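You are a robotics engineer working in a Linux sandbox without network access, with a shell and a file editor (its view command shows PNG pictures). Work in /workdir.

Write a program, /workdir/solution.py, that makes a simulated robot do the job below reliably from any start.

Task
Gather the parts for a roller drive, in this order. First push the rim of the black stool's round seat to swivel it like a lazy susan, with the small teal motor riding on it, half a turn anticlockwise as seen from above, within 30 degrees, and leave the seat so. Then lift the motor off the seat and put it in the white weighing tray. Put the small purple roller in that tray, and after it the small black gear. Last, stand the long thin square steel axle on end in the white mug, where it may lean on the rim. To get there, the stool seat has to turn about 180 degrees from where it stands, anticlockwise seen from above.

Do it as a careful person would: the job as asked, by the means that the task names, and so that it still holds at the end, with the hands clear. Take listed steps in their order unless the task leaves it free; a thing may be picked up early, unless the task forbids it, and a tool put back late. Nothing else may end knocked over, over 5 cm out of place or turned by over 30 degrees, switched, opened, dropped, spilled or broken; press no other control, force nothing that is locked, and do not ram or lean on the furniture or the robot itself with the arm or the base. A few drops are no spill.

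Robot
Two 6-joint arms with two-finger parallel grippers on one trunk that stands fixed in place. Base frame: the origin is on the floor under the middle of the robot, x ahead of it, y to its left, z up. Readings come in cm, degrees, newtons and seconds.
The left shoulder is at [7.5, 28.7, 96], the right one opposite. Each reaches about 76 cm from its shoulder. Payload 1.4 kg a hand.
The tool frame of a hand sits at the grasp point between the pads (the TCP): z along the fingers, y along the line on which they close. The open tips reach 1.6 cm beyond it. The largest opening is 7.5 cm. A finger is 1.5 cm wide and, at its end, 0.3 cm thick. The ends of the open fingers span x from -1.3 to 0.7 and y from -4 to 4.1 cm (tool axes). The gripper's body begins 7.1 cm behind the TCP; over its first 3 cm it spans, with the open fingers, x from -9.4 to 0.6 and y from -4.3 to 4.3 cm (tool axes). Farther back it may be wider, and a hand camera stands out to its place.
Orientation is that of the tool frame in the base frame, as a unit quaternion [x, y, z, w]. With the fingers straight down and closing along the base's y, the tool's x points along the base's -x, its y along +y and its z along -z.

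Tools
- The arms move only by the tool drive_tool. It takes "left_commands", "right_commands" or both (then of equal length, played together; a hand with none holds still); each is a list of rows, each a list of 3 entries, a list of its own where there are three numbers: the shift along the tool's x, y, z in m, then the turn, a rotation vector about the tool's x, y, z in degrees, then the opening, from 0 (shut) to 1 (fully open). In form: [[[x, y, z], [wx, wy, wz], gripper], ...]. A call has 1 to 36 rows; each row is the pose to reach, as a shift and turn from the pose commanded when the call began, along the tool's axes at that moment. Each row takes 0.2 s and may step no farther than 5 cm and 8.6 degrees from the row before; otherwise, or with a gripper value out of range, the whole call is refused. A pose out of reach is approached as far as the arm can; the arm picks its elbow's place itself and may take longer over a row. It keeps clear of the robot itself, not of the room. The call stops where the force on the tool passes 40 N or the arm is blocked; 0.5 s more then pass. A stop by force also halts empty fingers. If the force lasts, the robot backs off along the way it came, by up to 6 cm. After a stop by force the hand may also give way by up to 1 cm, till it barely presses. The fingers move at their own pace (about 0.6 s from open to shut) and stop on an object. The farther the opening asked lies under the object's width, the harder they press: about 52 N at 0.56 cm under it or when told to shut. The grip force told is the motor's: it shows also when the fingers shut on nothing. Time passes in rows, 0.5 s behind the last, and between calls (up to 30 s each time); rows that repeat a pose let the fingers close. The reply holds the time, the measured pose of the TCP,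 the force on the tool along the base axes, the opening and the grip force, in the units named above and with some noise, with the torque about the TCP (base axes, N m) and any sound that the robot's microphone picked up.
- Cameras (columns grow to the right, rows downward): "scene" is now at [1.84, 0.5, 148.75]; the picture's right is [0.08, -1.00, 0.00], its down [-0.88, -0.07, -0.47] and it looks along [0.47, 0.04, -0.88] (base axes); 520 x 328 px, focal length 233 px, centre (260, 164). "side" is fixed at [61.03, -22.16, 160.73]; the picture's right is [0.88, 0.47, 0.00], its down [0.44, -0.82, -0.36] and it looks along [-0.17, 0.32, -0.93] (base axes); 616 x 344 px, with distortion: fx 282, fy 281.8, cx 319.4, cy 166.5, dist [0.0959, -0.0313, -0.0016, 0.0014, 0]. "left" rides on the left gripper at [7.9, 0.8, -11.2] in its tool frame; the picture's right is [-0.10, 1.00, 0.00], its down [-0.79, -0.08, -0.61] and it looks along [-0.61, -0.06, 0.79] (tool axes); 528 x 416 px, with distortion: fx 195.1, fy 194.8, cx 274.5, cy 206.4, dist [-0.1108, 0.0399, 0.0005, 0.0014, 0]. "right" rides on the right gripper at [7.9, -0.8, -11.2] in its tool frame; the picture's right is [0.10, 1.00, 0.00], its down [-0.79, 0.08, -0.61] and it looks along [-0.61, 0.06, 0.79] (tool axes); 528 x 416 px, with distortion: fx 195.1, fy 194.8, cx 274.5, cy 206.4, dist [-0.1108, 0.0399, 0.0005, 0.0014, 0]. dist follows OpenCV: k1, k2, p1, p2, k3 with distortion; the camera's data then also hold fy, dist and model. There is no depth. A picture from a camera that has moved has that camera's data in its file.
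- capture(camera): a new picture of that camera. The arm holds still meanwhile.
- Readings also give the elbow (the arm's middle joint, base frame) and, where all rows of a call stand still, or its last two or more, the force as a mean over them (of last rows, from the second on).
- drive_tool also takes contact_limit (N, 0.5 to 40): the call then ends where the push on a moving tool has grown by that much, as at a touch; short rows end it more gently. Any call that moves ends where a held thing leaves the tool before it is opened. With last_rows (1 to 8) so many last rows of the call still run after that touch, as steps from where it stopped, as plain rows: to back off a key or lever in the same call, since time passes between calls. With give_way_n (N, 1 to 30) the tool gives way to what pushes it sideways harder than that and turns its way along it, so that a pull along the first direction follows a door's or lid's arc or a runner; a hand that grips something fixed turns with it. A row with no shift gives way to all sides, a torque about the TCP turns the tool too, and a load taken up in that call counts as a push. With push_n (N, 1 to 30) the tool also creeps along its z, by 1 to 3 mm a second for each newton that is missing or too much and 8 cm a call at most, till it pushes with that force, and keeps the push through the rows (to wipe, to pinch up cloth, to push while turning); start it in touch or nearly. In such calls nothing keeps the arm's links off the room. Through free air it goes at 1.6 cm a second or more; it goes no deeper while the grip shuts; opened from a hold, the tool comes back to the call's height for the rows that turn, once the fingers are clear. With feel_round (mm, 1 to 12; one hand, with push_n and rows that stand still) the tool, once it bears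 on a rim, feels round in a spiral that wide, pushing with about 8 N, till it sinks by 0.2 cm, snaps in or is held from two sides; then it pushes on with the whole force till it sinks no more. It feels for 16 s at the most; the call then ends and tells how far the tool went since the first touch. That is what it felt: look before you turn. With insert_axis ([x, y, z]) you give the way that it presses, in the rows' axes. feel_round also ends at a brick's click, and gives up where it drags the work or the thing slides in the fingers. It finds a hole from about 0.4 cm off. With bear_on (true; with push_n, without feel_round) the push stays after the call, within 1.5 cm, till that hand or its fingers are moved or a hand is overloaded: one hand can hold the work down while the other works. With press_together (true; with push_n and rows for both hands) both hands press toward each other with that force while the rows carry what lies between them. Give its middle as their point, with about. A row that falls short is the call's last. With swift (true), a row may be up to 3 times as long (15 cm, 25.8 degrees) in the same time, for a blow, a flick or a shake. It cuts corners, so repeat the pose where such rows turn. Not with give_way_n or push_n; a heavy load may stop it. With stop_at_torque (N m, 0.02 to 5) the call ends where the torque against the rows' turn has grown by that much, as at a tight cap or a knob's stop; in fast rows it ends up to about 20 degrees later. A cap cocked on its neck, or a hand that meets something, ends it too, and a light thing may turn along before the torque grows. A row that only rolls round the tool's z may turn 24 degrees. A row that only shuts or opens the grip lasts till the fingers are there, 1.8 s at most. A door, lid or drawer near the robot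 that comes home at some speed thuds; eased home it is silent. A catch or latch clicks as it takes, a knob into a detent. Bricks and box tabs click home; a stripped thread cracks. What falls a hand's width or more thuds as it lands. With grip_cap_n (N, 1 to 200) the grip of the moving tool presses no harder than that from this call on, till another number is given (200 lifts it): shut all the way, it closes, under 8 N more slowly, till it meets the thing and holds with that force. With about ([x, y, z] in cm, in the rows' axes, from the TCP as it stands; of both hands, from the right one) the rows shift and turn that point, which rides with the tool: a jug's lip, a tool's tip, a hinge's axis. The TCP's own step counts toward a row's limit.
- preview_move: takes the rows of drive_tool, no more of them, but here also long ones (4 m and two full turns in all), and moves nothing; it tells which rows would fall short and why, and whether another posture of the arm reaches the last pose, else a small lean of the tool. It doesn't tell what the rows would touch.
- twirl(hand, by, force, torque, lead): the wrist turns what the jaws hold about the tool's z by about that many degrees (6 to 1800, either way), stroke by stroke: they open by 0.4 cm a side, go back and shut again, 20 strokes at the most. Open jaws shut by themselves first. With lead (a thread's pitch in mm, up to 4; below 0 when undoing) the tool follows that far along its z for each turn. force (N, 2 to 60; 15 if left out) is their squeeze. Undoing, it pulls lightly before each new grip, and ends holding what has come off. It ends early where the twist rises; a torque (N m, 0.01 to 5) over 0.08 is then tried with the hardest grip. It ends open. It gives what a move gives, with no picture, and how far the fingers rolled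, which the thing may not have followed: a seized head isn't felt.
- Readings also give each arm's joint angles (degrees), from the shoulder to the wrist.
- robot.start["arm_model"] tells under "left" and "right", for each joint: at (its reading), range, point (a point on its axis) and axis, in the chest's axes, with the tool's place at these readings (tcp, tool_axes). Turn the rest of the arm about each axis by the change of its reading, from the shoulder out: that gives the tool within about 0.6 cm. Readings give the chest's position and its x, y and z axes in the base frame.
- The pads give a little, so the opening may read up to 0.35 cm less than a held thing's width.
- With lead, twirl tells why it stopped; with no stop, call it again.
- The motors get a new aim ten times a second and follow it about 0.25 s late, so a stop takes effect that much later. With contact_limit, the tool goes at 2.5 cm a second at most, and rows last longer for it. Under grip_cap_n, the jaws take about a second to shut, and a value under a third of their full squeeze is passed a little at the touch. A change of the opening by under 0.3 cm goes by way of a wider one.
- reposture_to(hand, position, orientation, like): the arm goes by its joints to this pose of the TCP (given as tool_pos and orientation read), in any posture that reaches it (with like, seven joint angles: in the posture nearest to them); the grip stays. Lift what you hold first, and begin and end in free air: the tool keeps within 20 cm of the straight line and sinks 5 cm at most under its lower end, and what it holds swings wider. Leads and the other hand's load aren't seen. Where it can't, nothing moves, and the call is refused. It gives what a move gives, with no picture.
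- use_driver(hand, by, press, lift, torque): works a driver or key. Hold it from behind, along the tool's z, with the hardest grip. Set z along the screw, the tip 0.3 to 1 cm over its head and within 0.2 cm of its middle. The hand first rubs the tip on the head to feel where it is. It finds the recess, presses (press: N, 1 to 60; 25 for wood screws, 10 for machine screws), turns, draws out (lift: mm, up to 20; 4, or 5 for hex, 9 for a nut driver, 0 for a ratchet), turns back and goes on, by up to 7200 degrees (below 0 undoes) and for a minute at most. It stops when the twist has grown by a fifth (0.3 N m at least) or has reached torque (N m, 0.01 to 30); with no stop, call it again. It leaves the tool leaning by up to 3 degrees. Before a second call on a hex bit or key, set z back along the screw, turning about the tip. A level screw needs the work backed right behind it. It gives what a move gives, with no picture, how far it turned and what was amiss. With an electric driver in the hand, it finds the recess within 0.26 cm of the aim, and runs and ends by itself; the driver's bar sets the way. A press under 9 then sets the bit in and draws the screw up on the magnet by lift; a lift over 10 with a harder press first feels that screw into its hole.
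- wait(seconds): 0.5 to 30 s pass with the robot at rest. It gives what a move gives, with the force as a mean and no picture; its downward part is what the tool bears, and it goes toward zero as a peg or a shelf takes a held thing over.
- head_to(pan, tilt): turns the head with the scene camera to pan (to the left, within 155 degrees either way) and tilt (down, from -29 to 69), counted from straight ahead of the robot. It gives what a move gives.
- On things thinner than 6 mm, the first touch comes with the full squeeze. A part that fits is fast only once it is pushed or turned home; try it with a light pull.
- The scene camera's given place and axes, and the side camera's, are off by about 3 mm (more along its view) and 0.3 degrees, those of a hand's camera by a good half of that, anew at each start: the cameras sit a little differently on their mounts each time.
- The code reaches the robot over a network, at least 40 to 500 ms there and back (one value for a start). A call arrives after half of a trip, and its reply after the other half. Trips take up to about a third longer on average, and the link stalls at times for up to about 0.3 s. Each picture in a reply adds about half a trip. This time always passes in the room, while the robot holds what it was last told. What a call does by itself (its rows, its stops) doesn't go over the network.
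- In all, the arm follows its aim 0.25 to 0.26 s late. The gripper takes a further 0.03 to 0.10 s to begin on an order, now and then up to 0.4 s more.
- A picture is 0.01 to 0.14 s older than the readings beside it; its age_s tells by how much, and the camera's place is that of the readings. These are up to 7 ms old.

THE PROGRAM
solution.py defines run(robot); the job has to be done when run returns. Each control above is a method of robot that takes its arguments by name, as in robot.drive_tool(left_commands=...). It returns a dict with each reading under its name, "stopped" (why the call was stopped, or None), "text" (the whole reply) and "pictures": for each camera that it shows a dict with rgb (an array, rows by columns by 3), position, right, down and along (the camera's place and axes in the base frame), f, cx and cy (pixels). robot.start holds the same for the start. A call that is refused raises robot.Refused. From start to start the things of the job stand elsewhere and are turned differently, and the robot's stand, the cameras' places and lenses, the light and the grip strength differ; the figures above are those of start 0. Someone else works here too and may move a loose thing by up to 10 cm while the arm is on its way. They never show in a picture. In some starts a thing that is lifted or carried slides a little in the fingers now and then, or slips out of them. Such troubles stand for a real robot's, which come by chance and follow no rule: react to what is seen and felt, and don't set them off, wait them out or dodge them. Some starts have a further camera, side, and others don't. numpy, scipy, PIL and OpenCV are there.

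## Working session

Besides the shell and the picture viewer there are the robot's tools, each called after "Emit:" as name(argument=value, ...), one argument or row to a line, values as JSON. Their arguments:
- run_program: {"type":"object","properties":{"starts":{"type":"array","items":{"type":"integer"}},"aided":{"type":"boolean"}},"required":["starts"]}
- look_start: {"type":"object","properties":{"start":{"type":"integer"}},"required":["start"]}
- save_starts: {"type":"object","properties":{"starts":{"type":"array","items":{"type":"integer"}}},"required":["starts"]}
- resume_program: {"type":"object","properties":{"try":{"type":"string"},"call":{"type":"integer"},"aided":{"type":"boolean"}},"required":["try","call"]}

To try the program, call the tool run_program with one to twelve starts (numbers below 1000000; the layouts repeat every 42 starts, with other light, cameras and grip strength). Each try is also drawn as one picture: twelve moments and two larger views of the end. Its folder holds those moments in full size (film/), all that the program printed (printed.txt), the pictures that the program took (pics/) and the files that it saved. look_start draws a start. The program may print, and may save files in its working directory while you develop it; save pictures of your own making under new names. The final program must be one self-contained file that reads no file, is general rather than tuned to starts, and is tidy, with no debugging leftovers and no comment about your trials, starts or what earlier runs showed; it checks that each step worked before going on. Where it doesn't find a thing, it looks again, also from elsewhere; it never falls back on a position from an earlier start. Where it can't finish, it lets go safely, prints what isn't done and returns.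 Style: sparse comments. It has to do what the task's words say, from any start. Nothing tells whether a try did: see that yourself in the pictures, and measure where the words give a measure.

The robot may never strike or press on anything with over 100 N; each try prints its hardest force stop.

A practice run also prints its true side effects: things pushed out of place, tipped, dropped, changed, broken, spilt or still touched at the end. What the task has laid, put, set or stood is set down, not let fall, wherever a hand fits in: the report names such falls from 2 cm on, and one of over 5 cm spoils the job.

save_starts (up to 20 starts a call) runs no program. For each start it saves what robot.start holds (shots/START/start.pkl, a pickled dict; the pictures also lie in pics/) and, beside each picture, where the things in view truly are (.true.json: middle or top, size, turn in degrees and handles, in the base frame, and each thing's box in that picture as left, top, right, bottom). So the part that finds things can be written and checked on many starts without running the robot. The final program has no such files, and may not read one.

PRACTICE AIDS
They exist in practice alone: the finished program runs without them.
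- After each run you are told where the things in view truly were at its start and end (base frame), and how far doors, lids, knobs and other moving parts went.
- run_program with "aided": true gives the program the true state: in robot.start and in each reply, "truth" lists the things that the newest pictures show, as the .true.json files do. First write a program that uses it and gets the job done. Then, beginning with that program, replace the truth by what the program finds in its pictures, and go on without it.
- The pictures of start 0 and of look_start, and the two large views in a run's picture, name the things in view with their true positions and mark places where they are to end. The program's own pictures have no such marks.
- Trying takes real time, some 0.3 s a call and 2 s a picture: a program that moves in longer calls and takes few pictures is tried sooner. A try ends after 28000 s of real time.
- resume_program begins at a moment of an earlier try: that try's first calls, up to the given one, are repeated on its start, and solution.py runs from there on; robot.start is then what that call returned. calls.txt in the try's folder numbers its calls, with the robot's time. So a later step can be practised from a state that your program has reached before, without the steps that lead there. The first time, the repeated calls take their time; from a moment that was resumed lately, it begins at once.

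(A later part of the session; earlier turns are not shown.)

```bash
cd /workdir && cat src/d_arm.py src/e_room.py
```

```text
class Setback(Exception):
    """A step did not work."""


class Unseen(Setback):
    """A thing was looked for from everywhere in vain."""


class Arm:
    """One arm: its commanded pose, the error of its readings (shift and skew) and what it holds."""

    def __init__(self, robot, hand, readings):
        self.robot, self.hand, self.readings = robot, hand, readings
        self.shift, self.skew, self.droop = np.zeros(3), np.eye(3), np.zeros(3)
        self.aim = self.read_pose()
        self.grip = self.width
        self.held = self.held_at = self.held_axes = None

    def read_pose(self):
        return (np.array(self.readings[self.hand + "_tool_pos"], float),
                Rotation.from_quat(self.readings[self.hand + "_orientation"]).as_matrix())

    @property
    def pos(self):
        return self.read_pose()[0] + self.shift

    @property
    def axes(self):
        return self.skew @ self.read_pose()[1]

    @property
    def width(self):
        return float(self.readings[self.hand + "_gripper_width"])

    @property
    def joints(self):
        yaw, shoulder, _, elbow, pitch, swing, roll = self.readings[self.hand + "_joint angles"]
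        s = SIDE[self.hand]
        return np.clip([-s * yaw, shoulder, elbow, pitch, s * (swing - 90), -s * roll], JOINT_LOW - [0, 0, 7, 0, 0, 0], JOINT_HIGH)

    @property
    def borne(self):
        return self.readings[self.hand + "_contact_force"][2] > 12

    @property
    def lag(self):
        return self.read_pose()[0][2] - self.aim[0][2]

    @property
    def load(self):
        if self.held is None:
            return None
        body = BODY[self.held]
        return np.c_[self.held_at + body[:, :3] @ self.held_axes.T, body[:, 3]]

    def trust_readings(self):
        self.shift, self.skew = np.zeros(3), np.eye(3)

    def solve(self, p, axes):
        q, slack = solve_joints(self.hand, p - self.shift, self.skew.T @ axes)
        if self.shift.any():
            slack = np.minimum(slack, solve_joints(self.hand, p, axes)[1])
        return q, slack

    def nearest_joints(self, p, axes):
        return np.clip(self.solve(p, axes)[0], JOINT_LOW, JOINT_HIGH)

    def spheres(self, q=None):
        centres, radii = arm_spheres(self.hand, self.joints if q is None else q, max(self.width, self.grip), self.load)
        return centres + self.shift, radii

    def mask(self, view, spare):
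        """Marks what the arm and a part in its hand hide in a view."""
        load = self.load if self.held in PARTS else None
        centres, radii = arm_spheres(self.hand, self.joints, self.width, load, (self.pos, self.axes))
        view.hide(centres, radii + spare)
        for part in [slice(FINGERS // 2), slice(FINGERS // 2, FINGERS)] + ([] if load is None else [slice(-len(load), None)]):
            view.hide(centres[part], radii[part] + spare, as_one=True)

    def holds(self, name):
        return -0.9 < self.width - GRIP_WIDTH[name] < 0.6 and self.width > 0.15

    def drive(self, points, axes):
        """Runs through the poses, one a row."""
        for first in range(0, len(points), 24):
            p, r = points[first:first + 24], axes[first:first + 24]
            p0, r0 = self.aim
            opening = float(np.clip(self.grip / FULL_OPEN, 0, 1))
            rows = [[shift.tolist(), spin.tolist(), opening] for shift, spin in zip((p - p0) @ r0 / 100, rotvec(r0.T @ r))]
            reply = self.robot.drive_tool(**{self.hand + "_commands": rows})
            self.readings.update(reply)
            self.aim = p[-1], r[-1]
            if reply["stopped"]:
                self.aim = self.read_pose()
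            if self.held and not self.holds(self.held):
                lost, self.held = self.held, None
                raise Setback(f"the {lost} slipped out of the {self.hand} hand")
            if reply["stopped"]:
                raise Setback(reply["stopped"])

    def follow(self, path, pace=1.0):
        """Follows joint waypoints, easing in and out."""
        q = np.vstack([np.linspace(a, b, 40) for a, b in zip(path, path[1:])])
        p, r = tool_pose(self.hand, q)
        fade = np.linspace(1, 0, len(q))[:, None]
        effort = np.r_[0, np.cumsum(np.maximum(norm(np.diff(p, axis=0)) / 3.2, np.abs(np.diff(q, axis=0)).max(1) / 6))]
        fade = 1 - effort[:, None] / effort[-1] if effort[-1] > 0.01 else fade
        self.droop = np.zeros(3)
        self.run_through(p + fade * (self.aim[0] - p[0]), r @ turn(fade * rotvec(r[0].T @ self.aim[1])), 3.2 * pace, effort)

    def run_through(self, p, r, step, effort=0.0):
        rows = np.maximum(norm(np.diff(p, axis=0)) / step, norm(rotvec(r[:-1].transpose(0, 2, 1) @ r[1:])) / 6)
        done = np.r_[0, np.cumsum(np.maximum(rows, np.diff(effort + np.zeros(len(p)))) + 1e-9)]
        count = int(done[-1]) + 3
        speed = np.minimum(np.minimum(np.arange(count), np.arange(count)[::-1]) + 1, 3)
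        at = np.interp(np.cumsum(speed) / speed.sum() * done[-1], done, np.arange(len(p)))
        i = np.minimum(at.astype(int), len(p) - 2)
        part = (at - i)[:, None]
        self.drive(p[i] + part * (p[i + 1] - p[i]), r[i] @ turn(part * rotvec(r[i].transpose(0, 2, 1) @ r[i + 1])))

    def line(self, p, axes=None, step=1.5):
        """Goes straight to a pose, allowing for the droop found last."""
        p0, r0 = self.aim
        t = np.linspace(0, 1, 30)[:, None]
        if p[2] > self.pos[2] + 1.2:
            self.droop = 0.5 * UP
        p1, r1 = tool_pose(self.hand, self.nearest_joints(p + self.droop, self.skew @ r0 if axes is None else axes))
        self.run_through(p0 + t * (p1 - p0), r0 @ turn(t * rotvec(r0.T @ r1)), step)

    def settle(self, p, axes=None, within=0.2, step=1.5):
        """Goes straight to a pose and corrects till the readings agree with it."""
        self.line(p, axes, step)
        for _ in range(4):
            miss = p - self.pos
            if norm(miss) < within or (miss[2] < 0 and (self.borne or self.lag > 1.9)):
                break
            self.droop = np.clip(self.droop + miss, -1.8, 1.8)
            self.line(p, axes, step)

    def lower(self, p, beyond=3.4):
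        """Sinks to p and past it till something bears the hand. Gives the height above p reached."""
        for depth in np.arange(0.2, beyond + 0.1, 0.8):
            before = self.pos[2]
            self.line(p - depth * UP, step=0.5)
            print(f"    lower {depth:.1f} at {self.pos - p} moved {before - self.pos[2]:.2f} droop {self.droop} F {self.readings[self.hand + '_contact_force']}")  # DEBUG
            if self.borne or (before - self.pos[2] < 0.3 and self.lag > 1.4):
                break
        return self.pos[2] - p[2]

    def set_grip(self, width):
        self.grip = width
        self.drive(np.array([self.aim[0]] * 3), np.array([self.aim[1]] * 3))

    def release(self, width):
        self.held = None
        self.set_grip(width)


PAD = np.array([-0.2, 0.0, 1.0])
STUB = 4.5
HEAD = np.array([2.6, 0.0, 149.5])
CAMERA, GAZE = np.array([7.9, 0.0, -11.2]), unit([-0.2, 0.0, 1.0])
UNFIT = 30.0


def other(hand):
    return "right" if hand == "left" else "left"


def joint_cost(slack):
    return 0.02 * hinge(8 - hinge(slack)) ** 2 + np.where(slack < 1, 100 + 5 * hinge(-slack), 0)


def gap_cost(gap, wanted):
    return 4 * hinge(1 - gap / wanted) ** 2 + 40 * hinge(-gap)


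def rod_axes(angle):
    """Axes, in the tool frame, of an axle whose free end points that far from the tool's x towards its z."""
    return rot(1, -np.asarray(angle, float))


class Room:
    """What is known of the room, and the arms' ways through it."""

    def __init__(self, robot):
        self.robot = robot
        self.readings = dict(robot.start)
        self.arms = {hand: Arm(robot, hand, self.readings) for hand in SIDE}
        self.things = {}
        self.seat = self.edge = self.bench_yaw = self.clutter = self.standing_axle = None

    def bench(self):
        middle = heading(self.bench_yaw) * (self.edge + 50) + UP * (BENCH_Z - BENCH_THICK / 2)
        return box(middle, [100, 400, BENCH_THICK], self.bench_yaw)

    def furniture(self):
        if self.seat is None:
            return TRUNK
        return TRUNK + [self.bench(), cylinder(self.seat, SEAT_RADIUS, SEAT_Z - 6, SEAT_Z)]

    def loose(self, *but):
        solids = [thing.distance for name, thing in self.things.items() if name not in but]
        return solids + [solid for solid in (self.clutter, self.standing_axle) if solid]

    def room(self, hand, *but):
        return self.furniture() + self.loose(*but) + [balls(*self.arms[other(hand)].spheres())]

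    def pose_cost(self, hand, p, axes, width, load=None, but=(), wanted=2.0, near=0.8):
        """Cost of poses in which fingers and load may touch the furniture and come near loose things."""
        q, slack = self.arms[hand].solve(p, axes)
        cost = joint_cost(slack)
        ok = slack >= 1
        centres, radii = arm_spheres(hand, q[ok], width, load, (p[ok], axes[ok]))
        arm = slice(FINGERS, len(radii) - (0 if load is None else len(load)))
        tall = gaps([self.things[name].distance for name in TALL if name in self.things], centres, radii).min(1)
        low = gaps(self.loose(*but, *TALL), centres, radii)
        body = np.minimum(low[:, arm], gaps(self.furniture(), centres[:, arm], radii[arm]))
        cost[ok] += np.minimum(gap_cost(body.min(1), wanted) + gap_cost(low.min(1), near) + 2 * gap_cost(tall, 3.0), 90)
        return cost

    def travel(self, hand, q):
        arm, solids = self.arms[hand], self.room(hand)

        def clearance(joints):
            return gaps(solids, *arm.spheres(joints)).min(-1)

        path = plan_path(arm.joints, q, clearance, 4.0) or plan_path(arm.joints, q, clearance, 1.5)
        if path is None:
            raise Setback(f"no free way for the {hand} arm")
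        arm.follow(path, 0.8 if arm.held else 1.0)

    def go(self, hand, p, axes):
        self.travel(hand, self.arms[hand].nearest_joints(p, axes))

    def park(self, hand):
        arm = self.arms[hand]
        q = np.array([45.0 * SIDE[hand], -10, 95, 80, 0, 0])
        if np.abs(arm.joints - q).max() > 8:
            self.travel(hand, q)
        arm.trust_readings()

    def back_off(self):
        for hand, arm in self.arms.items():
            solids = self.room(hand)
            if gaps(solids, *arm.spheres()).min() < 1.5:
                ways = arm.pos + np.array([-4 * arm.axes[:, 2], 4 * UP, 3 * (UP - arm.axes[:, 2])])
                room = gaps(solids, *arm.spheres(arm.nearest_joints(ways, arm.axes))).min(1)
                arm.line(ways[np.argmax(room)], step=1.0)

    def holder(self):
        return next((hand for hand, arm in self.arms.items() if arm.held), None)

    def in_tray(self, name):
        if name not in self.things or "tray" not in self.things:
            return False
        return bool((np.abs(self.things["tray"].local(self.things[name].pos)) < TRAY / 2 + [0, 0, 4]).all())

    def step_aside(self, hand, target):
        """Takes the arm out of the head's view of the target; what it holds stays over the bench."""
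        arm = self.arms[hand]
        if not arm.held:
            return self.park(hand)
        solids, now, tilt = self.room(hand), arm.joints, arm.axes[2]

        def cost(*q):
            q = np.stack(q, -1)
            p, axes = tool_pose(hand, q)
            total = gap_cost(gaps(solids, *arm.spheres(q)).min(1), 5.0) + norm(q - now) / 60 + 2 * norm(axes[:, 2] - tilt)
            total += sum(4 * self.hides(hand, q, target, radius) for radius in (6, 10, 14, 18))
            return total + 0.5 * hinge(self.edge + 5 - p @ heading(self.bench_yaw)) + 0.1 * np.abs(p[:, 2] - BENCH_Z)

        self.travel(hand, search(cost, np.maximum(now - 70, JOINT_LOW + 8), np.minimum(now + 70, JOINT_HIGH - 8))[0])

    def face(self, hand, target, distance, wanted, like=None, keep_off=()):
        """Brings the hand's camera to look at the target, as nearly as it can along the wanted direction and in a posture like a given one."""
        arm, solids = self.arms[hand], [*keep_off, *self.room(hand)]
        screens = [self.bench(), solids[-1]] + [thing.distance for thing in self.things.values() if norm((thing.pos - target)[:2]) > 6]
        if not arm.held:
            arm.grip = max(arm.grip, 5.0)

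        def pose(yaw, tilt, spin, far):
            axes = hand_axes(yaw, tilt) @ rot(2, spin)
            return target - axes @ CAMERA - (far * (axes @ GAZE).T).T, axes

        def cost(yaw, tilt, spin, far):
            p, axes = pose(yaw, tilt, spin, far)
            q, slack = arm.solve(p, axes)
            total = joint_cost(slack) + 12 * (1 - axes @ GAZE @ unit(wanted)) + ((far - distance) / 8) ** 2
            total += (hinge(SURE_ELBOW - q[:, 2]) / 8) ** 2 + (0 if like is None else norm(q - like) / 25)
            ok = slack >= 1
            if keep_off:
                total[ok] += 3 * self.hides(hand, q[ok], target, 4)
            sight = target - np.linspace(7, distance, 8)[:, None] * (axes[ok] @ GAZE)[:, None]
            total[ok] += np.minimum(3 * gap_cost(gaps(solids, *arm.spheres(q[ok])).min(1), 7.0)
                                    + gap_cost(gaps(screens, sight, 0).min(1), 5.0), 90)
            return total

        best, least = search(cost, [-180, -40, -180, distance - 3], [180, 95, 180, distance + 20])
        print("  face", hand, best, round(least, 1))  # DEBUG
        if least > UNFIT:
            raise Setback(f"the {hand} hand cannot get a view")
        self.go(hand, *pose(*best))
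        arm.trust_readings()

    def hides(self, hand, q, target, radius):
        """Whether the arm at these joints is between the head and a ball round the target."""
        centres, radii = self.arms[hand].spheres(q)
        way = target - HEAD
        along = np.clip((centres - HEAD) @ way / (way @ way), 0, 1)
        return (norm(centres - HEAD - along[..., None] * way) < radii + along * radius).any(-1)
```

```bash
cd /workdir && cat src/f_eyes.py src/x_spy.py src/z_run.py
```

```text
CLOSE_MATCH = {"motor": 0.5, "roller": 0.68, "gear": 0.7, "axle": 0.55, "tray": 0.38, "mug": 0.45}


class Eyes(Room):
    """Finds things from the head, and from close by measures how far a hand is off its readings."""

    def __init__(self, robot):
        super().__init__(robot)
        self.close_match, self.false_axles = dict(CLOSE_MATCH), []

    def snap(self, camera):
        view = View(self.robot.capture(camera=camera)["pictures"][camera])
        if camera in self.arms:
            arm = self.arms[camera]
            view = view.but(pos=arm.pos + arm.skew @ (view.pos - arm.read_pose()[0]), axes=arm.skew @ view.axes)
        else:
            view = view.without(grid([5, 16.2], np.linspace(-41.5, 41.5, 9), 89.3).reshape(-1, 3))
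        for hand, arm in self.arms.items():
            arm.mask(view, 0.2 if hand == camera else 1.0)
        return view

    def turn_head(self, pan):
        self.readings.update(self.robot.head_to(pan=float(pan), tilt=52))

    def survey(self):
        for hand in SIDE:
            self.park(hand)
        for pan in (self.readings["head pan, tilt"][0], 0, -45, 45):
            self.turn_head(pan)
            seat = spot_seat(self.snap("scene"))
            if seat is not None:
                self.turn_head(bearing(seat))
                view = self.snap("scene")
                seat = spot_seat(view)
            bench = seat is not None and spot_bench(view, seat)
            if bench:
                break
        else:
            raise Setback("the stool at the bench is not in sight")
        self.seat, (self.bench_yaw, self.edge) = seat, bench
        self.clutter = Clutter(view, self.on_bench(np.array([2, -90, 0])), self.bench_yaw)
        for name in SPOTTERS:
            self.spot(view, name)
        for name in ("tray", "mug", "motor"):
            if name not in self.things:
                self.find(name)
        return True

    def on_bench(self, local):
        """Points counted from the bench's edge before the seat."""
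        axes = rot(2, self.bench_yaw)
        return (local + [self.edge, self.seat @ axes[:, 1], BENCH_Z]) @ axes.T

    def spot(self, view, name, everywhere=True):
        """Looks for a thing near its last place and then on the rest of bench and seat, and notes where it is."""
        last, z = self.things.get(name), HEIGHT[name] / 2
        bench = self.on_bench(grid(np.arange(0.5, 44, 0.6), np.arange(-45, 45, 0.6), z).reshape(-1, 3))
        seat = disc(at_height(self.seat, SEAT_Z + z), SEAT_RADIUS - 0.5, 0.6)
        if name in PARTS and "tray" in self.things:
            bench = bench[(np.abs(self.things["tray"].local(bench)) > TRAY / 2 + 1).any(1)]
        for place in self.false_axles * (name == "axle"):
            view = view.without(place)
        regions = [seat, bench] if name == "motor" else [bench]
        nearby = [spots[norm(spots - last.pos) < (23 if name == "axle" else 12)] for spots in regions] if last else []
        for spots in nearby + regions * everywhere:
            spots = spots[view.shows(spots)] if len(spots) else spots
            thing = len(spots) and SPOTTERS[name](view, spots)
            if thing:
                break
        else:
            return False
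        if last and name == "tray":
            thing.yaw = last.yaw + wrap(thing.yaw - last.yaw, 180)
            for part in filter(self.in_tray, PARTS):
                self.things[part] = self.things[part].swung(last.pos, thing.yaw - last.yaw, thing.pos - last.pos)
        self.things[name] = thing
        self.clutter.leave_out(view, thing)
        return True

    def outlooks(self, target):
        """Views of a place: from the head, from the head turned and with both arms away, and from the free hands."""
        for hand, arm in self.arms.items():
            if self.hides(hand, arm.joints, target, 7 if target[2] < BENCH_Z else 20):
                self.step_aside(hand, target)
        view = self.snap("scene")
        for name, thing in list(self.things.items()):
            if name != "motor" and (name == "tray" or not self.in_tray(name)) and view.shows(thing.corners()).all():
                self.spot(view, name, everywhere=False)
        yield view
        for hand in SIDE:
            self.step_aside(hand, target)
        for aside in (12, 0):
            self.turn_head(bearing(self.seat) + aside)
            yield self.snap("scene")
        for hand in sorted(SIDE, key=lambda h: norm(target - BASE[h])):
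            if not self.arms[hand].held:
                self.step_aside(other(hand), target)
                self.face(hand, target, 35, -UP)
                yield self.snap(hand)

    def find(self, name):
        target = self.things[name].pos if name in self.things else self.on_bench(np.array([15, 0, 0]))
        if not any(self.spot(view, name) for view in self.outlooks(target)):
            raise Unseen(f"the {name} is not in sight")
        return self.things[name]

    def register(self, hand, name, leeway=1.0):
        """Corrects the hand's readings by where its camera shows a thing. Gives the corrected view, if the thing is there."""
        arm, thing, view = self.arms[hand], self.things[name], self.snap(hand)
        score, shift, skew = match_close(view, OUTLINES[name], thing.pos, rot(2, thing.yaw), arm.pos,
                                         leeway * np.array([1.6, 1.6, 0.35 if name == "axle" else 1.0]), 4 * leeway * (name in OBLONGS))
        print(f"  close {name} {hand} {score:.2f} shift {shift} skew {rotvec(skew).round(1)}")  # DEBUG
        if score < self.close_match[name] or norm(shift) > 5 * leeway:
            return None
        view = view.but(pos=arm.pos + shift + skew @ (view.pos - arm.pos), axes=skew @ view.axes)
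        arm.shift, arm.skew = arm.shift + shift, skew @ arm.skew
        return view

    def look_close(self, hand, name, leeway=1.0):
        view, expected = self.register(hand, name, leeway), self.things[name]
        if view is None:
            self.back_off()
            if norm(self.find(name).pos - expected.pos) < 1.5:
                if name == "axle":
                    self.false_axles.append(expected.corners(0.5))
                else:
                    self.close_match[name] = max(0.85 * self.close_match[name], 0.6 * CLOSE_MATCH[name])
            raise Setback(f"the {name} did not show where it was expected")
        return view

    def look_into_tray(self, name):
        """Whether a part lies in the tray; notes where it and the earlier ones lie."""
        tray = self.things["tray"]
        for hand in sorted(SIDE, key=lambda h: norm(tray.pos - BASE[h]) + 0.3 * norm(tray.pos - self.arms[h].pos)):
            self.park(other(hand))
            self.face(hand, tray.pos, 24, -UP)
            view, seen = self.look_close(hand, "tray"), {}
            for part in PARTS[:PARTS.index(name) + 1]:
                thing = spot_in_tray(view, tray, part, seen.values())
                if thing:
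                    seen[part] = thing
            self.things.update(seen)
            if name in seen:
                return True
        return False

    def look_at_foot(self, hand, before):
        """The free end of the axle held over the mug, as the other hand and the head see it."""
        arm, mug = self.arms[hand], self.things["mug"]
        views = self.look_close(other(hand), "mug", 0.4), self.snap("scene")
        if self.spot(views[1], "mug", everywhere=False) and norm(self.things["mug"].pos - mug.pos) > 1.2:
            raise Setback("the mug has moved")
        self.things["mug"] = mug
        middle, down = arm.pos + arm.axes @ arm.held_at, arm.axes @ arm.held_axes[:, 0]
        scores, foot, down = match_hanging([view.news(old) for view, old in zip(views, before)],
                                           middle + AXLE_LENGTH / 2 * down, middle - (AXLE_LENGTH / 2 - STUB) * down)
        print("  foot", np.array(scores), foot - mug.pos, down)  # DEBUG
        if scores[0] < 0.22:
            raise Setback("the axle does not show over the mug")
        return foot

    def sees_standing(self, watcher, before):
        views = self.register(watcher, "mug", 0.4) or self.snap(watcher), self.snap("scene")
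        near, far = (standing_score(view.news(old), self.things["mug"]) for view, old in zip(views, before))
        print(f"  standing {near:.2f} {far:.2f}")  # DEBUG
        return near > 0.27 or far > 0.42




import pickle,time,traceback,sys
NAMES={'motor':'spare motor','roller':'roller','gear':'small spur gear','axle':'square axle','tray':'weighing tray','mug':'mug','bottle':'water bottle'}
class Spy:
    def __init__(s,robot): s.r=robot; s.start=robot.start; s.Refused=robot.Refused; s.T={}; s.log=[]; s.moves=[]; s.last={}; s.job=None; s.take(robot.start); s.n=0
    def take(s,r):
        for t in r.get('truth') or []: s.T[t['name']]=t
        s.last.update({k:v for k,v in r.items() if k not in('pictures','truth','text','arm_model')})
    def __getattr__(s,n):
        def f(**k):
            r=getattr(s.r,n)(**k); s.take(r); s.n+=1; j=s.job
            fr=sys._getframe(1); tag=[]
            while fr and fr.f_code.co_name!='persist' and len(tag)<9: tag.append(fr.f_code.co_name+(':'+fr.f_locals['name'] if isinstance(fr.f_locals.get('name'),str) else '')); fr=fr.f_back
            if r.get('stopped'): print('  STOP',s.n,r['stopped'],tag)
            txt=r.get('text') or ''
            for ln in txt.splitlines():
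                if 'sound' in ln.lower() or 'thud' in ln.lower(): print('  SOUND',s.n,ln)
            arms={h:dict(shift=a.shift.copy(),skew=a.skew.copy(),held=a.held,held_at=a.held_at,held_axes=a.held_axes,aim=a.aim) for h,a in j.arms.items()}
            if n=='capture': s.log.append(dict(n=s.n,tag=' '.join(tag[1:4]),cam=k['camera'],pic=r['pictures'][k['camera']],T=dict(s.T),fresh=[t['name'] for t in r.get('truth') or []],r=dict(s.last),arms=arms,things={m:(t.pos.copy(),t.yaw) for m,t in j.things.items()},room=(j.seat,j.bench_yaw,j.edge)))
            else: s.moves.append(dict(n=s.n,tag=tag,r=dict(s.last),arms=arms,k=k))
            return r
        return f
class Dev(Job):
    was={}
    def true(s,n):
        t=s.robot.T.get(NAMES[n])
        if not t: return None
        p=np.array(t['centre']); yaw=t.get('yaw',0)+90*(n=='motor')
        return Thing(n,p-1.9*heading(yaw)*(n=='mug'),yaw)
    def snap(s,c):
        v=super().snap(c)
        for n in NAMES:
            t=s.true(n)
            if t and NAMES[n] in s.robot.log[-1]['fresh']:
                o=s.was.get(n)
                if o and n in s.things and not s.unchecked_turn and (norm(t.pos-o.pos)>0.6 or abs(wrap(t.yaw-o.yaw))>5): print('  MOVED',n,t.pos-o.pos,wrap(t.yaw-o.yaw),'call',s.robot.n)
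                s.was[n]=t if n in s.things else None
        return v
    def spot(s,view,n,everywhere=True):
        ok=super().spot(view,n,everywhere); t=s.true(n)
        if not ok: print('  NOT SPOTTED',n,everywhere,'pic',len(s.robot.log)-1)
        elif t:
            e=s.things[n].pos-t.pos; y=wrap(s.things[n].yaw-t.yaw,180 if n in('tray','axle') else 360)*(n in('motor','tray','axle','mug'))
            if everywhere or norm(e)>1.8: print(f"  spot {n} {s.things[n].pos} err {e} {y:.0f} pic {len(s.robot.log)-1} call {s.robot.n}",'BAD'*int(norm(e)>2.2))
        elif everywhere: print(f"  spot {n} {s.things[n].pos} {s.things[n].yaw:.0f} pic {len(s.robot.log)-1} call {s.robot.n}")
        return ok
    def look_into_tray(s,n):
        ok=super().look_into_tray(n)
        for m in PARTS[:PARTS.index(n)+1]:
            if s.true(m) and m in s.things: print('  tray has',m,'err',s.things[m].pos-s.things['tray'].pos-s.true(m).pos+s.true('tray').pos,'true local',s.true('tray').local(s.true(m).pos),'tilt',s.robot.T[NAMES[m]]['tilt'])
        return ok
    def note(s,h,tag):
        a=s.arms[h]; n=tag.split()[-1]; n=n if n in NAMES else 'axle'
        if not s.robot.T: return print(' ',tag,'w',a.width,'call',s.robot.n)
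        s.snap(h); t=s.robot.T[NAMES[n]]; s.robot.log[-1]['tag']=tag
        print(' ',tag,'w',a.width,'obj',t['centre'],'tilt',t['tilt'],'in read tool',(t['centre']-a.read_pose()[0])@a.read_pose()[1],'held_at',a.held_at if a.held else None,'call',s.robot.n,'pic',len(s.robot.log)-1)
def run(robot):
    np.set_printoptions(precision=2,suppress=True,linewidth=200)
    spy=Spy(robot); t=time.process_time(); spy.job=Dev(spy)
    with open('out.txt','w') as f, contextlib.redirect_stdout(f):
        try: spy.job.work()
        except Exception: traceback.print_exc(file=f)
        print('cpu',round(time.process_time()-t),'calls',spy.n,'pics',len(spy.log))
    pickle.dump(spy.log,open('log.pkl','wb')); pickle.dump(spy.moves,open('moves.pkl','wb'))
    print(''.join(l for l in open('out.txt') if l.startswith(('Setback','Not done','Done','The ','Traceback'))))


def run(robot):
    Job(robot).work()
```

```bash
cd /workdir && sed -n 1,300p src/g_job.py
```

```text
RIM_FOLLOWS = 0.88
OPENING = {"motor": 7.0, "roller": 5.0, "gear": 6.4, "axle": 2.8}
HOVER = 14.0


class Job(Eyes):
    def __init__(self, robot):
        super().__init__(robot)
        self.turned, self.unchecked_turn, self.press = 0.0, 0.0, 1.9
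        self.wall_gap, self.reach_past = 0.6, 0.0

    # The seat

    def rim_pose(self, angle, radius, twist):
        p = at_height(self.seat, SEAT_Z - 1.5) + heading(angle) * radius
        return p, rot(2, angle + 180) @ rot(1, -32) @ hand_axes(twist)

    def plan_stroke(self, sweep):
        """Hand, twist of the hand and the rim angles from and to which a fingertip can push."""
        angles = np.arange(40.0, 320, 2.5)[::int(np.sign(sweep))]
        options = []
        for hand in SIDE:
            for twist in (0, -15, 15, -30, 30):
                room = np.full(len(angles), 9.0)
                for radius in (SEAT_RADIUS + 0.5, SEAT_RADIUS + 5):
                    q, slack = solve_joints(hand, *self.rim_pose(angles, radius, twist))
                    gap = gaps(TRUNK + [self.bench()] + self.loose("motor"), *arm_spheres(hand, q, 0)).min(1)
                    room = np.minimum(room, np.minimum(gap, slack * 0.6))
                q, _ = solve_joints(hand, *self.rim_pose(angles, SEAT_RADIUS + 1.5, twist))
                clear = gaps([self.things["motor"].distance], *arm_spheres(hand, q, 0)).min(1) > 2
                for i in np.flatnonzero(clear):
                    for j in range(i + 2, min(i + int(round(abs(sweep) / 2.5)) + 1, len(angles))):
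                        least = room[i:j + 1].min()
                        if least > 2.2:
                            options.append((j - i + 2 * min(least, 4.5) - abs(twist) / 10, hand, twist, angles[i], angles[j]))
        if not options:
            raise Setback("the seat's rim is out of reach")
        return max(options)[1:]

    def stroke(self, sweep):
        """Presses the shut fingertips on the rim and carries it round."""
        hand, twist, first, last = self.plan_stroke(sweep)
        arm = self.arms[hand]
        self.park(other(hand))
        arm.grip = 0
        self.go(hand, *self.rim_pose(first, SEAT_RADIUS + 5, twist))
        arm.settle(*self.rim_pose(first, SEAT_RADIUS + 4, twist), within=0.5)
        for radius in SEAT_RADIUS + np.array([0.6, -0.3, -1.2]):
            arm.line(*self.rim_pose(first, radius, twist), step=0.6)
            touch = norm((arm.pos - self.seat)[:2])
            if touch > radius + 1.2:
                break
        arm.line(*self.rim_pose(first, touch - self.press, twist), step=0.6)
        began = bearing(arm.pos - self.seat)
        p, axes = self.rim_pose(np.linspace(first, last, 60), touch - self.press, twist)
        f0 = self.readings[hand + '_contact_force']  # DEBUG
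        with contextlib.suppress(Setback):
            arm.run_through(p + arm.droop, axes, 0.9)
        ended = bearing(arm.pos - self.seat)
        self.unchecked_turn = RIM_FOLLOWS * wrap(ended - began)
        self.turned += self.unchecked_turn
        self.things["motor"] = self.things["motor"].swung(self.seat, self.unchecked_turn)
        print(f"  {hand} tw {twist} {first}..{last} touch {touch:.1f} end {norm((arm.pos - self.seat)[:2]):.1f} z {arm.pos[2]:.1f} droop {arm.droop} F {f0} {self.readings[hand + '_contact_force']}")  # DEBUG
        arm.line(*self.rim_pose(ended, SEAT_RADIUS + 5, twist), step=1.0)

    def check_turn(self):
        """Corrects the seat's turn by the motor's, unless the motor has been shifted on the seat."""
        expected, seen = self.things["motor"], self.find("motor")
        extra = wrap(seen.yaw - expected.yaw, 180)
        print(f"stroke {self.unchecked_turn:.0f} extra {extra:.0f} off {norm(expected.swung(self.seat, extra).pos - seen.pos):.1f} total {self.turned + extra:.0f}")  # DEBUG
        if norm(expected.swung(self.seat, extra).pos - seen.pos) < 2.5:
            self.turned += extra
            if extra / self.unchecked_turn < -0.45:
                self.press = min(self.press + 0.5, 3.2)
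        self.unchecked_turn = 0.0

    def turn_seat(self):
        """One stroke. True once the seat has made its half turn."""
        if self.unchecked_turn:
            self.check_turn()
        missing = 180 - self.turned
        if abs(missing) < 9:
            return True
        self.stroke(missing / np.ceil(abs(missing) / 62) + 6 * np.sign(missing))

    # Picking up

    def grasp_plan(self, hand, thing, rod_cost=None, like=None):
        """The best grasp, or the best one like an earlier one: its cost, the way of it, TCP and tool axes."""
        name = thing.name
        opening = OPENING[name]

        def pose(yaw, tilt, lean, along):
            yaw = thing.yaw + 180 * (yaw > 0) if name in OBLONGS else yaw + bearing(thing.pos - BASE[hand])
            axes = hand_axes(yaw, tilt, lean)
            if name == "axle":
                along = along + np.sign(along) * (AXLE_LENGTH / 2 - 6.5)
            p = thing.pos + np.multiply.outer(along, heading(thing.yaw)) - axes @ PAD
            tips = np.minimum(axes[..., 2, :] @ [0.6, 0, 1.6], axes[..., 2, :] @ [-1.2, 0, 1.6])
            touch = thing.pos[2] - HEIGHT[name] / 2 - tips + np.abs(axes[..., 2, 1]) * opening / 2
            return at_height(p, np.maximum(p[..., 2], touch + 0.9) if name == "motor" else touch), axes

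        def cost(yaw, tilt, lean, along):
            p, axes = pose(yaw, tilt, lean, along)
            total = self.pose_cost(hand, p, axes, opening, but=(name,), wanted=3.0, near=1.0)
            total += self.pose_cost(hand, p - 4.5 * axes[..., 2] + UP, axes, opening, but=(name,), wanted=3.0, near=1.5)
            total += joint_cost(self.arms[hand].solve(p + 0.8 * unit(p - BASE[hand]) + UP, axes)[1]) / 10
            total += (lean / (12 if name == "motor" else 5)) ** 2 + (hinge(-tilt) / 12) ** 2
            if name == "axle":
                free = -np.sign(along)[:, None] * heading(thing.yaw)
                angle = np.degrees(np.arctan2((free * axes[..., 2]).sum(1), (free * axes[..., 0]).sum(1)))
                return total + (tilt / 25) ** 2 + 0.3 * np.abs(np.abs(along) - 1.5) + np.minimum(rod_cost(angle), 12)
            return total + ((tilt - 30) / 20) ** 2 + (along / 0.6) ** 2

        reach = {"motor": 1.2, "axle": 2.5}.get(name, 0.0)
        way, least = search(cost, [-180, -30, -35, -reach], [180, 55, 35, reach], count=400, like=like, leeway=[6, 8, 5, 0.5])
        return (least, way, *pose(*way))

    def pick(self, hand, name, rod_cost=None):
        arm, thing = self.arms[hand], self.things[name]
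        self.park(other(hand))
        arm.trust_readings()
        arm.grip = OPENING[name]
        cost, way, p, axes = self.grasp_plan(hand, thing, rod_cost)
        print(f"pick {name} {hand} cost {cost:.1f} way {way} q {arm.solve(p, axes)[0].round()}")  # DEBUG
        if cost > UNFIT:
            raise Setback(f"the {hand} hand cannot get at the {name}")
        self.go(hand, p - 4.5 * axes[:, 2] + UP, axes)
        self.look_close(hand, name)
        if arm.solve(p, axes)[1] < 2:
            _, way, p, axes = self.grasp_plan(hand, thing, rod_cost, way)
        arm.settle(p - 2.5 * axes[:, 2] + 0.6 * UP, axes)
        self.look_close(hand, name, 0.4)
        arm.settle(p - 2.5 * axes[:, 2] + 0.6 * UP, axes)
        if name == "motor":
            arm.settle(p, axes, within=0.3, step=0.8)
        else:
            arm.settle(p + 1.0 * UP, axes, step=0.8)
            arm.lower(p)
        arm.set_grip(0)
        self.note(hand, "gripped " + name)  # DEBUG
        if not arm.holds(name):
            arm.set_grip(OPENING[name])
            raise Setback(f"the fingers missed the {name}")
        arm.held = name
        arm.held_at = (thing.pos - (arm.pos if name == "motor" else at_height(arm.pos, p[2]))) @ arm.axes * [1, 0, 1]
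        ahead = unit(arm.axes.T @ heading(thing.yaw if name in OBLONGS else bearing(axes[:, 1]) + 90) * [1, 0, 1])
        if name == "axle":
            ahead *= np.sign(ahead @ arm.held_at)
        arm.held_axes = rod_axes(np.degrees(np.arctan2(ahead[2], ahead[0])))
        del self.things[name]
        arm.line(p + 2 * UP - 0.7 * axes[:, 2], axes, step=0.7)
        arm.line(p - 4.5 * axes[:, 2] + UP, axes)
        self.note(hand, "lifted " + name)  # DEBUG

    # Setting down

    def fall_guess(self, hand, local):
        """How far a small part would have to fall at these spots of the tray."""
        tray = self.things["tray"]
        way = tray.local(BASE[hand])[:2] - local[..., :2]
        pitch = np.radians(np.clip(30 + 3 * (73 - norm(way)), 10, 70))
        run = ((TRAY[:2] / 2 - local[..., :2] * np.sign(way)) / np.maximum(np.abs(unit(way)), 1e-6)).min(-1)
        return hinge(np.maximum(3.4 + 0.9 / np.cos(pitch) - run * np.tan(pitch), 2 - 0.26 * (np.degrees(pitch) - 30)))

    def tray_plan(self, hand, like=None):
        """The best way to leave the held part in the tray, or the best one like an earlier one; its TCP and tool axes."""
        arm, tray = self.arms[hand], self.things["tray"]
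        name, load = arm.held, arm.load
        later = PARTS[PARTS.index(name) + 1:]
        inside = [self.things[part] for part in PARTS if self.in_tray(part)]

        def pose(u, v, fall, pitch, swing, roll):
            spot = tray.place(np.stack([u, v, fall + TRAY_FLOOR - TRAY[2] / 2], -1))
            axes = wrist_axes(hand, spot, pitch, swing, roll)
            under = (axes[..., 2, :] @ (load[:, :3] - arm.held_at).T - load[:, 3]).min(-1)
            return spot - np.multiply.outer(under, UP) - axes @ arm.held_at, axes

        def cost(u, v, fall, pitch, swing, roll, *spots):
            p, axes = pose(u, v, fall, pitch, swing, roll)
            total = self.pose_cost(hand, p, axes, arm.width + 0.5, load, wanted=self.wall_gap + 0.5, near=self.wall_gap)
            total += joint_cost(arm.solve(at_height(p, np.maximum(p[:, 2], tray.pos[2] + 5)), axes)[1]) / 20
            body = p[:, None] + load[:, :3] @ axes.transpose(0, 2, 1)
            spare = (TRAY[:2] / 2 - TRAY_WALL - np.abs(tray.local(body)[..., :2])).min(-1)
            for thing in inside:
                spare = np.minimum(spare, thing.distance(at_height(body, thing.pos[2])) + 0.2)
            total += 2 * gap_cost((spare - load[:, 3]).min(1), self.wall_gap + 0.2)
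            drop = body[..., 2].mean(1) - (tray.pos[2] - TRAY[2] / 2 + TRAY_FLOOR + HEIGHT[name] / 2)
            tipped = np.degrees(np.arccos(np.clip(np.abs(axes[:, 2] @ arm.held_axes[:, 2]), 0, 1)))
            total += fall + 0.5 * drop + 1.5 * hinge(drop - 1.3) ** 2 + (tipped / 25) ** 2 + (hinge(tipped - 30) / 8) ** 2
            taken = [(tray.local(body), load[:, 3])]
            for part, su, sv in zip(later, spots[::2], spots[1::2]):
                spot = np.stack([su, sv, 0 * su], -1)
                spare = (TRAY[:2] / 2 - TRAY_WALL - np.abs(spot[:, :2])).min(1)
                for centres, radii in taken:
                    spare = np.minimum(spare, (norm((centres - spot[:, None])[..., :2]) - radii).min(1))
                for thing in inside:
                    spare = np.minimum(spare, thing.distance(at_height(tray.place(spot), thing.pos[2])))
                guess = self.fall_guess(hand, spot)
                total += 3 * hinge(GRIP_WIDTH[part] / 2 + 1.0 - spare) ** 2 + guess + hinge(guess - 1.3) ** 2
                taken.append((spot[:, None], GRIP_WIDTH[part] / 2))
            return total

        high = np.array([5, 3.5, 4.2, 90, 40, 110] + [5, 3.5] * len(later))
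        low = -high
        low[2:4] = 0, 10
        best, least = search(cost, low, high, 1200, 12, like, [1.5, 1.5, 5, 6, 6, 8] + [2, 2] * len(later))
        print(f"tray plan {name} cost {least:.1f} {best} q {arm.solve(*pose(*best[:6]))[0].round()}")  # DEBUG
        if least > 100:
            raise Setback("the tray is out of reach")
        return (best, *pose(*best[:6]))

    def put_in_tray(self, hand):
        arm = self.arms[hand]
        name = arm.held  # DEBUG
        arm.trust_readings()
        way, p, axes = self.tray_plan(hand)
        self.face(hand, self.things["tray"].pos, 24, axes @ GAZE - 0.5 * UP, like=arm.nearest_joints(p, axes))
        self.look_close(hand, "tray")
        way, p, axes = self.tray_plan(hand, way)
        self.go(hand, p + (TRAY[2] + 3 - way[2]) * UP, axes)
        if self.register(hand, "tray", 0.6):
            way, p, axes = self.tray_plan(hand, way)
        fall = way[2]
        above = p + (TRAY[2] + 1 - fall) * UP
        arm.settle(above, axes)
        arm.settle(p + 1.0 * UP, axes, step=0.7, within=0.3)
        if fall < 0.5:
            arm.lower(p, beyond=1.0)
        else:
            arm.settle(p, axes, step=0.5, within=0.3)
        print("set at", arm.pos - p)  # DEBUG
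        if arm.pos[2] - p[2] > max(TRAY[2] - TRAY_FLOOR - 1.2 - fall, 0.8):
            arm.line(above + 2 * UP, axes, step=0.7)
            self.wall_gap += 0.3
            raise Setback(f"the {arm.held} caught on the tray's rim")
        self.let_go(hand)
        arm.line(at_height(arm.pos, above[2] + 1), axes, step=0.7)
        arm.line(above + 2.5 * UP - 2.5 * axes[:, 2], axes)
        self.note(hand, "released " + name)  # DEBUG

    def let_go(self, hand):
        arm = self.arms[hand]
        name = arm.held
        self.note(hand, "down " + name)  # DEBUG
        self.things[name] = Thing(name, arm.pos + arm.axes @ arm.held_at, bearing(arm.axes @ arm.held_axes[:, 0]))
        arm.release(arm.width + 0.8)

    def put_on_bench(self, hand, taker=None):
        """Leaves the held thing on a free spot of the bench, where the taker can get at it."""
        arm = self.arms[hand]
        name, load = arm.held, arm.load
        arm.trust_readings()
        level = rot(0, 180 * (arm.held_axes[2, 2] > 0)) @ arm.held_axes.T

        def pose(depth, side, yaw):
            spot, axes = self.on_bench(np.stack([depth, side, 0 * side + HEIGHT[name] / 2], -1)), rot(2, yaw) @ level
            return spot, spot - axes @ arm.held_at, axes

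        def cost(depth, side, yaw):
            spot, p, axes = pose(depth, side, yaw)
            total = self.pose_cost(hand, p, axes, OPENING[name], load, wanted=3.0, near=2.0)
            total += joint_cost(solve_joints(hand, p + 3 * UP, axes)[1]) / 10
            toward = bearing(spot - BASE[taker])
            if name == "motor":
                toward = toward + wrap(yaw - toward, 180)
            if taker:
                total += np.min([self.pose_cost(taker, spot + heading(toward), hand_axes(toward, tilt), OPENING[name], wanted=3.0, near=2.0)
                                 + tilt / 20 for tilt in (20, 30, 40)], 0)
            return total + hinge(6 - depth) ** 2 / 2

        best, least = search(cost, [3.5, -45, -180], [20, 45, 180])
        print("relay", best, least)  # DEBUG
        if least > UNFIT:
            raise Setback(f"no free spot to pass the {name} on")
        _, p, axes = pose(*best)
        self.go(hand, p + 3 * UP - axes[:, 2], axes)
        arm.settle(p + 1.2 * UP, axes, within=0.4)
        arm.lower(p)
        self.let_go(hand)
        arm.grip = OPENING[name]
        arm.line(p - 5 * axes[:, 2] + UP, axes, step=1.0)

    def arrived(self, name):
        """Whether a part lies in the tray; if not, finds it."""
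        left_there = self.in_tray(name)
        if left_there and self.look_into_tray(name):
            return True
        try:
            self.find(name)
        except Unseen:
            if left_there:
                print(f"The {name} was let go in the tray, but shows neither there nor anywhere else.")
            elif not self.look_into_tray(name):
                raise
            return True
        return False

    def gather(self, name):
        """One move that brings a part nearer to the tray. True once it lies there."""
```

```bash
cd /workdir && sed -n 300,520p src/g_job.py
```

```text
        """One move that brings a part nearer to the tray. True once it lies there."""
        hand = self.holder()
        if hand is None and self.arrived(name):
            return True
        reach = {h: norm((self.things["tray"].pos - BASE[h])[:2]) for h in SIDE}
        put = {h: hinge(reach[h] - 64) ** 2 / 6 + 100 * (reach[h] > max(76, min(reach.values()))) for h in SIDE}
        onward = {h: min(put[h], put[other(h)] + 10) for h in SIDE}
        if hand is None:
            self.pick(min(SIDE, key=lambda h: self.grasp_plan(h, self.things[name])[0] + onward[h]), name)
        elif onward[hand] < put[hand]:
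            self.put_on_bench(hand, other(hand))
        else:
            self.put_in_tray(hand)

    # The axle

    def standing_pose(self, held_at, held_axes, yaw, lean_x, lean_y):
        """TCP and tool axes that put the axle's free end on the mug's floor."""
        axes = rot(0, lean_x) @ rot(1, lean_y) @ rot(2, yaw) @ rot(1, 90) @ np.swapaxes(held_axes, -1, -2)
        down = (axes @ held_axes)[..., 0]
        foot = self.things["mug"].pos + (MUG_FLOOR - HEIGHT["mug"] / 2) * UP + 4 * down * [1, 1, 0]
        return foot - AXLE_LENGTH / 2 * down - (axes @ held_at[..., None])[..., 0], axes, down

    def standing_cost(self, hand, held_at, held_axes, yaw, lean_x, lean_y):
        p, axes, down = self.standing_pose(held_at, held_axes, yaw, lean_x, lean_y)
        total = self.pose_cost(hand, p, axes, 2.5, but=("axle",), wanted=2.5, near=1.5)
        q, slack = solve_joints(hand, p - HOVER * down, axes)
        total += joint_cost(slack) + (hinge(SURE_ELBOW - q[:, 2]) / 8) ** 2
        total += joint_cost(solve_joints(hand, p - HOVER * down + 2 * unit(p - BASE[hand]), axes)[1]) / 20
        return total + (lean_x ** 2 + lean_y ** 2) / 50

    def rod_costs(self, hand):
        """The cost of standing the axle in the mug, as a function of its angle in that hand."""
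        angles = np.arange(-20.0, 201, 10)
        angle, yaw, lean_x, lean_y = combos(angles, np.arange(0, 360, 10), [-8, 0, 8], [-8, 0, 8])
        held_axes = rod_axes(angle)
        held_at = held_axes[..., 0] * (AXLE_LENGTH / 2 - STUB)
        costs = self.standing_cost(hand, held_at, held_axes, yaw, lean_x, lean_y).reshape(len(angles), -1).min(1)
        return lambda a: np.interp(wrap(a - 90) + 90, angles, costs, left=200, right=200)

    def standing_plan(self, hand):
        arm = self.arms[hand]
        best, least = search(lambda *x: self.standing_cost(hand, arm.held_at, arm.held_axes, *x), [-180, -15, -15], [180, 15, 15])
        return (least, *self.standing_pose(arm.held_at, arm.held_axes, *best))

    def handover_plan(self, hand, rod_cost):
        """Poses of the giving and the taking hand, and the axle's angle in the latter."""
        giver, taker = self.arms[hand], other(hand)
        meet = giver.held_at + giver.held_axes[:, 0] * (AXLE_LENGTH / 2 - STUB)
        solids = self.furniture() + self.loose()
        floor = rod_cost(np.arange(-20.0, 200, 5)).min()

        def poses(x, y, z, yaw, slope, spin, quarter, angle):
            point = np.stack([x, y, z], -1)
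            rod = rot(2, yaw) @ rot(1, slope) @ rot(0, spin)
            gives = rod @ giver.held_axes.T
            takes = rod @ rot(0, 90 * np.round(quarter)) @ rot(2, 180) @ np.swapaxes(rod_axes(angle), -1, -2)
            return point - gives @ meet, gives, point, takes

        def cost(*x):
            p, gives, point, takes = poses(*x)
            q_give, slack = solve_joints(hand, p, gives)
            total = joint_cost(slack - 3) + joint_cost(solve_joints(hand, p - 5 * gives[..., 2], gives)[1])
            q_take, slack = solve_joints(taker, point, takes)
            total += joint_cost(slack - 6) + joint_cost(solve_joints(taker, point - 6 * takes[..., 2], takes)[1])
            total += joint_cost(solve_joints(taker, point + 2 * unit(point - BASE[taker]), takes)[1])
            ok = total < 100
            a, ra = arm_spheres(hand, q_give[ok], 2.0)
            b, rb = arm_spheres(taker, q_take[ok], 5.5)
            square = (a ** 2).sum(-1)[:, :, None] + (b ** 2).sum(-1)[:, None] - 2 * a @ b.transpose(0, 2, 1)
            between = (np.sqrt(hinge(square)) - ra[:, None] - rb).min((1, 2))
            around = np.minimum(gaps(solids, a, ra).min(1), gaps(solids, b, rb).min(1))
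            total[ok] += np.minimum(2 * gap_cost(between, 6.0) + 2 * gap_cost(around, 7.0), 90)
            middle = p + gives @ giver.held_at
            total += 0.15 * hinge(self.edge + 6 - middle @ heading(self.bench_yaw)) + 0.08 * (middle[:, 2] - BENCH_Z)
            return total + (np.minimum(rod_cost(x[-1]) - floor, 60) if floor < UNFIT else 0) + ((x[-1] - 15) / 20) ** 2

        best, least = search(cost, [25, -30, 78, -180, -70, -180, -0.49, -10], [62, 30, 115, 180, 70, 180, 3.49, 40],
                             count=2500, rounds=14)
        print("handover", best.round(), least)  # DEBUG
        if least > UNFIT:
            raise Setback("no room to pass the axle from hand to hand")
        return (*poses(*best), best[-1])

    def hand_over(self, hand):
        giver, taker = self.arms[hand], self.arms[other(hand)]
        p, gives, point, takes, angle = self.handover_plan(hand, self.rod_costs(taker.hand))
        self.park(taker.hand)
        self.go(hand, p, gives)
        giver.settle(p, gives, within=0.3)
        taker.grip = 5.5
        self.go(taker.hand, point - 6 * takes[:, 2], takes)
        taker.settle(point - 4 * takes[:, 2], takes, within=0.3)
        self.note(taker.hand, "offer axle")  # DEBUG
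        taker.settle(point + self.reach_past * takes[:, 2], takes, within=0.3, step=0.8)
        self.note(taker.hand, "around axle")  # DEBUG
        taker.set_grip(0)
        self.note(taker.hand, "both hold")  # DEBUG
        if not taker.holds("axle"):
            taker.set_grip(5.5)
            self.reach_past = min(self.reach_past + 1.5, 3.0)
            raise Setback("the fingers missed the axle")
        taker.held, taker.held_axes = "axle", rod_axes(angle)
        taker.held_at = taker.held_axes[:, 0] * (AXLE_LENGTH / 2 - STUB)
        giver.release(3.0)
        giver.line(p - 5 * gives[:, 2], gives, step=1.0)
        self.note(taker.hand, "taken")  # DEBUG
        self.park(hand)

    def watch_mug(self, hand, hover, axes):
        """Holds the axle beside the mug while the other hand takes its post. Gives its view and the head's of the empty mug."""
        arm, mug = self.arms[hand], self.things["mug"]
        aside = np.arange(-60.0, 61, 15)
        spots = hover + UP + 10.5 * heading(bearing(BASE[hand] - mug.pos) + aside)
        costs = self.pose_cost(hand, spots, np.tile(axes, (len(spots), 1, 1)), arm.width, arm.load, wanted=4.0, near=4.0)
        self.go(hand, spots[np.argmin(costs + np.abs(aside) / 30)], axes)
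        needed = [balls(*arm.spheres(arm.nearest_joints(hover + k * UP, axes))) for k in (2, -HOVER)]
        across = heading(bearing(mug.pos - HEAD) + 70 * SIDE[hand])
        self.face(other(hand), mug.pos + 10 * UP, 30, across - 0.5 * UP, keep_off=needed)
        return self.look_close(other(hand), "mug"), self.snap("scene")

    def put_in_mug(self, hand):
        """True if the axle shows standing in the mug afterwards."""
        arm, mug = self.arms[hand], self.things["mug"]
        arm.trust_readings()
        _, p, axes, down = self.standing_plan(hand)
        print("standing", _, solve_joints(hand, p, axes)[0].round(), down)  # DEBUG
        hover = p - HOVER * down
        goal = hover + axes @ arm.held_at + AXLE_LENGTH / 2 * down
        before = self.watch_mug(hand, hover, axes)
        for _ in range(4):
            arm.settle(hover, axes, within=0.3)
            miss = goal - self.look_at_foot(hand, before)
            hover = at_height(arm.pos + miss, hover[2])
            if norm(miss[:2]) < 1:
                break
        else:
            raise Setback("the axle cannot be brought over the mug")
        arm.settle(hover, axes, within=0.3)
        arm.line(hover + (HOVER - 3.5) * down, axes, step=0.8)
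        height = arm.lower(hover + (HOVER - 2) * down, beyond=6.6)
        self.note(hand, "standing")  # DEBUG
        if height > 3:
            arm.line(hover, axes, step=1.0)
            raise Setback("the axle did not go into the mug")
        self.standing_axle = cylinder(mug.pos, 9, BENCH_Z + HEIGHT["mug"], BENCH_Z + MUG_FLOOR + AXLE_LENGTH)
        self.false_axles.append(mug.pos + np.vstack([ring(4, z=4), ring(8, z=16)]))
        for width in (1.5, 3.0, 5.0, FULL_OPEN):
            arm.release(width)
        arm.line(arm.pos + np.maximum(-12 * axes[:, 2], [-12, -12, 2]), axes, step=0.6)
        self.note(hand, "left standing")  # DEBUG
        self.park(hand)
        return self.sees_standing(other(hand), before)

    def stand_axle(self):
        """One move that brings the axle nearer to the mug. True once it stands there."""
        hand = self.holder()
        if hand and self.standing_plan(hand)[0] < 13:
            return self.put_in_mug(hand)
        if hand:
            return self.hand_over(hand)
        try:
            axle = self.find("axle")
        except Unseen:
            if not self.standing_axle:
                self.false_axles.clear()
                raise
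            print("The axle was let go in the mug, but shows neither there nor anywhere else.")
            return True
        self.standing_axle = None
        rod_cost = {h: self.rod_costs(h) for h in SIDE}
        hand = min(SIDE, key=lambda h: self.grasp_plan(h, axle, rod_cost[h])[0])
        self.pick(hand, "axle", rod_cost[hand])

    # The whole job

    def persist(self, move):
        """Repeats a move till it reports its goal reached."""
        setbacks, stuck = 0, False
        for _ in range(30):
            try:
                if stuck:
                    stuck = False
                    self.back_off()
                if move():
                    return True
            except (Setback, self.robot.Refused) as why:
                print("Setback:", why)
                setbacks, stuck = setbacks + 1, True
                if setbacks > 7:
                    break
        return False

    def clear_hands(self):
        while self.holder():
            self.put_on_bench(self.holder())
        for hand in SIDE:
            self.park(hand)
        return True

    def work(self):
        steps = [("find the things", self.survey), ("turn the seat", self.turn_seat),
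                 *((f"put the {name} in the tray", functools.partial(self.gather, name)) for name in PARTS),
                 ("stand the axle in the mug", self.stand_axle)]
        while steps and self.persist(steps[0][1]):
            steps.pop(0)
        undone = [what for what, _ in steps] + ([] if self.persist(self.clear_hands) else ["clear the hands"])
        print("Not done: " + "; ".join(undone) if undone else "Done.")
```

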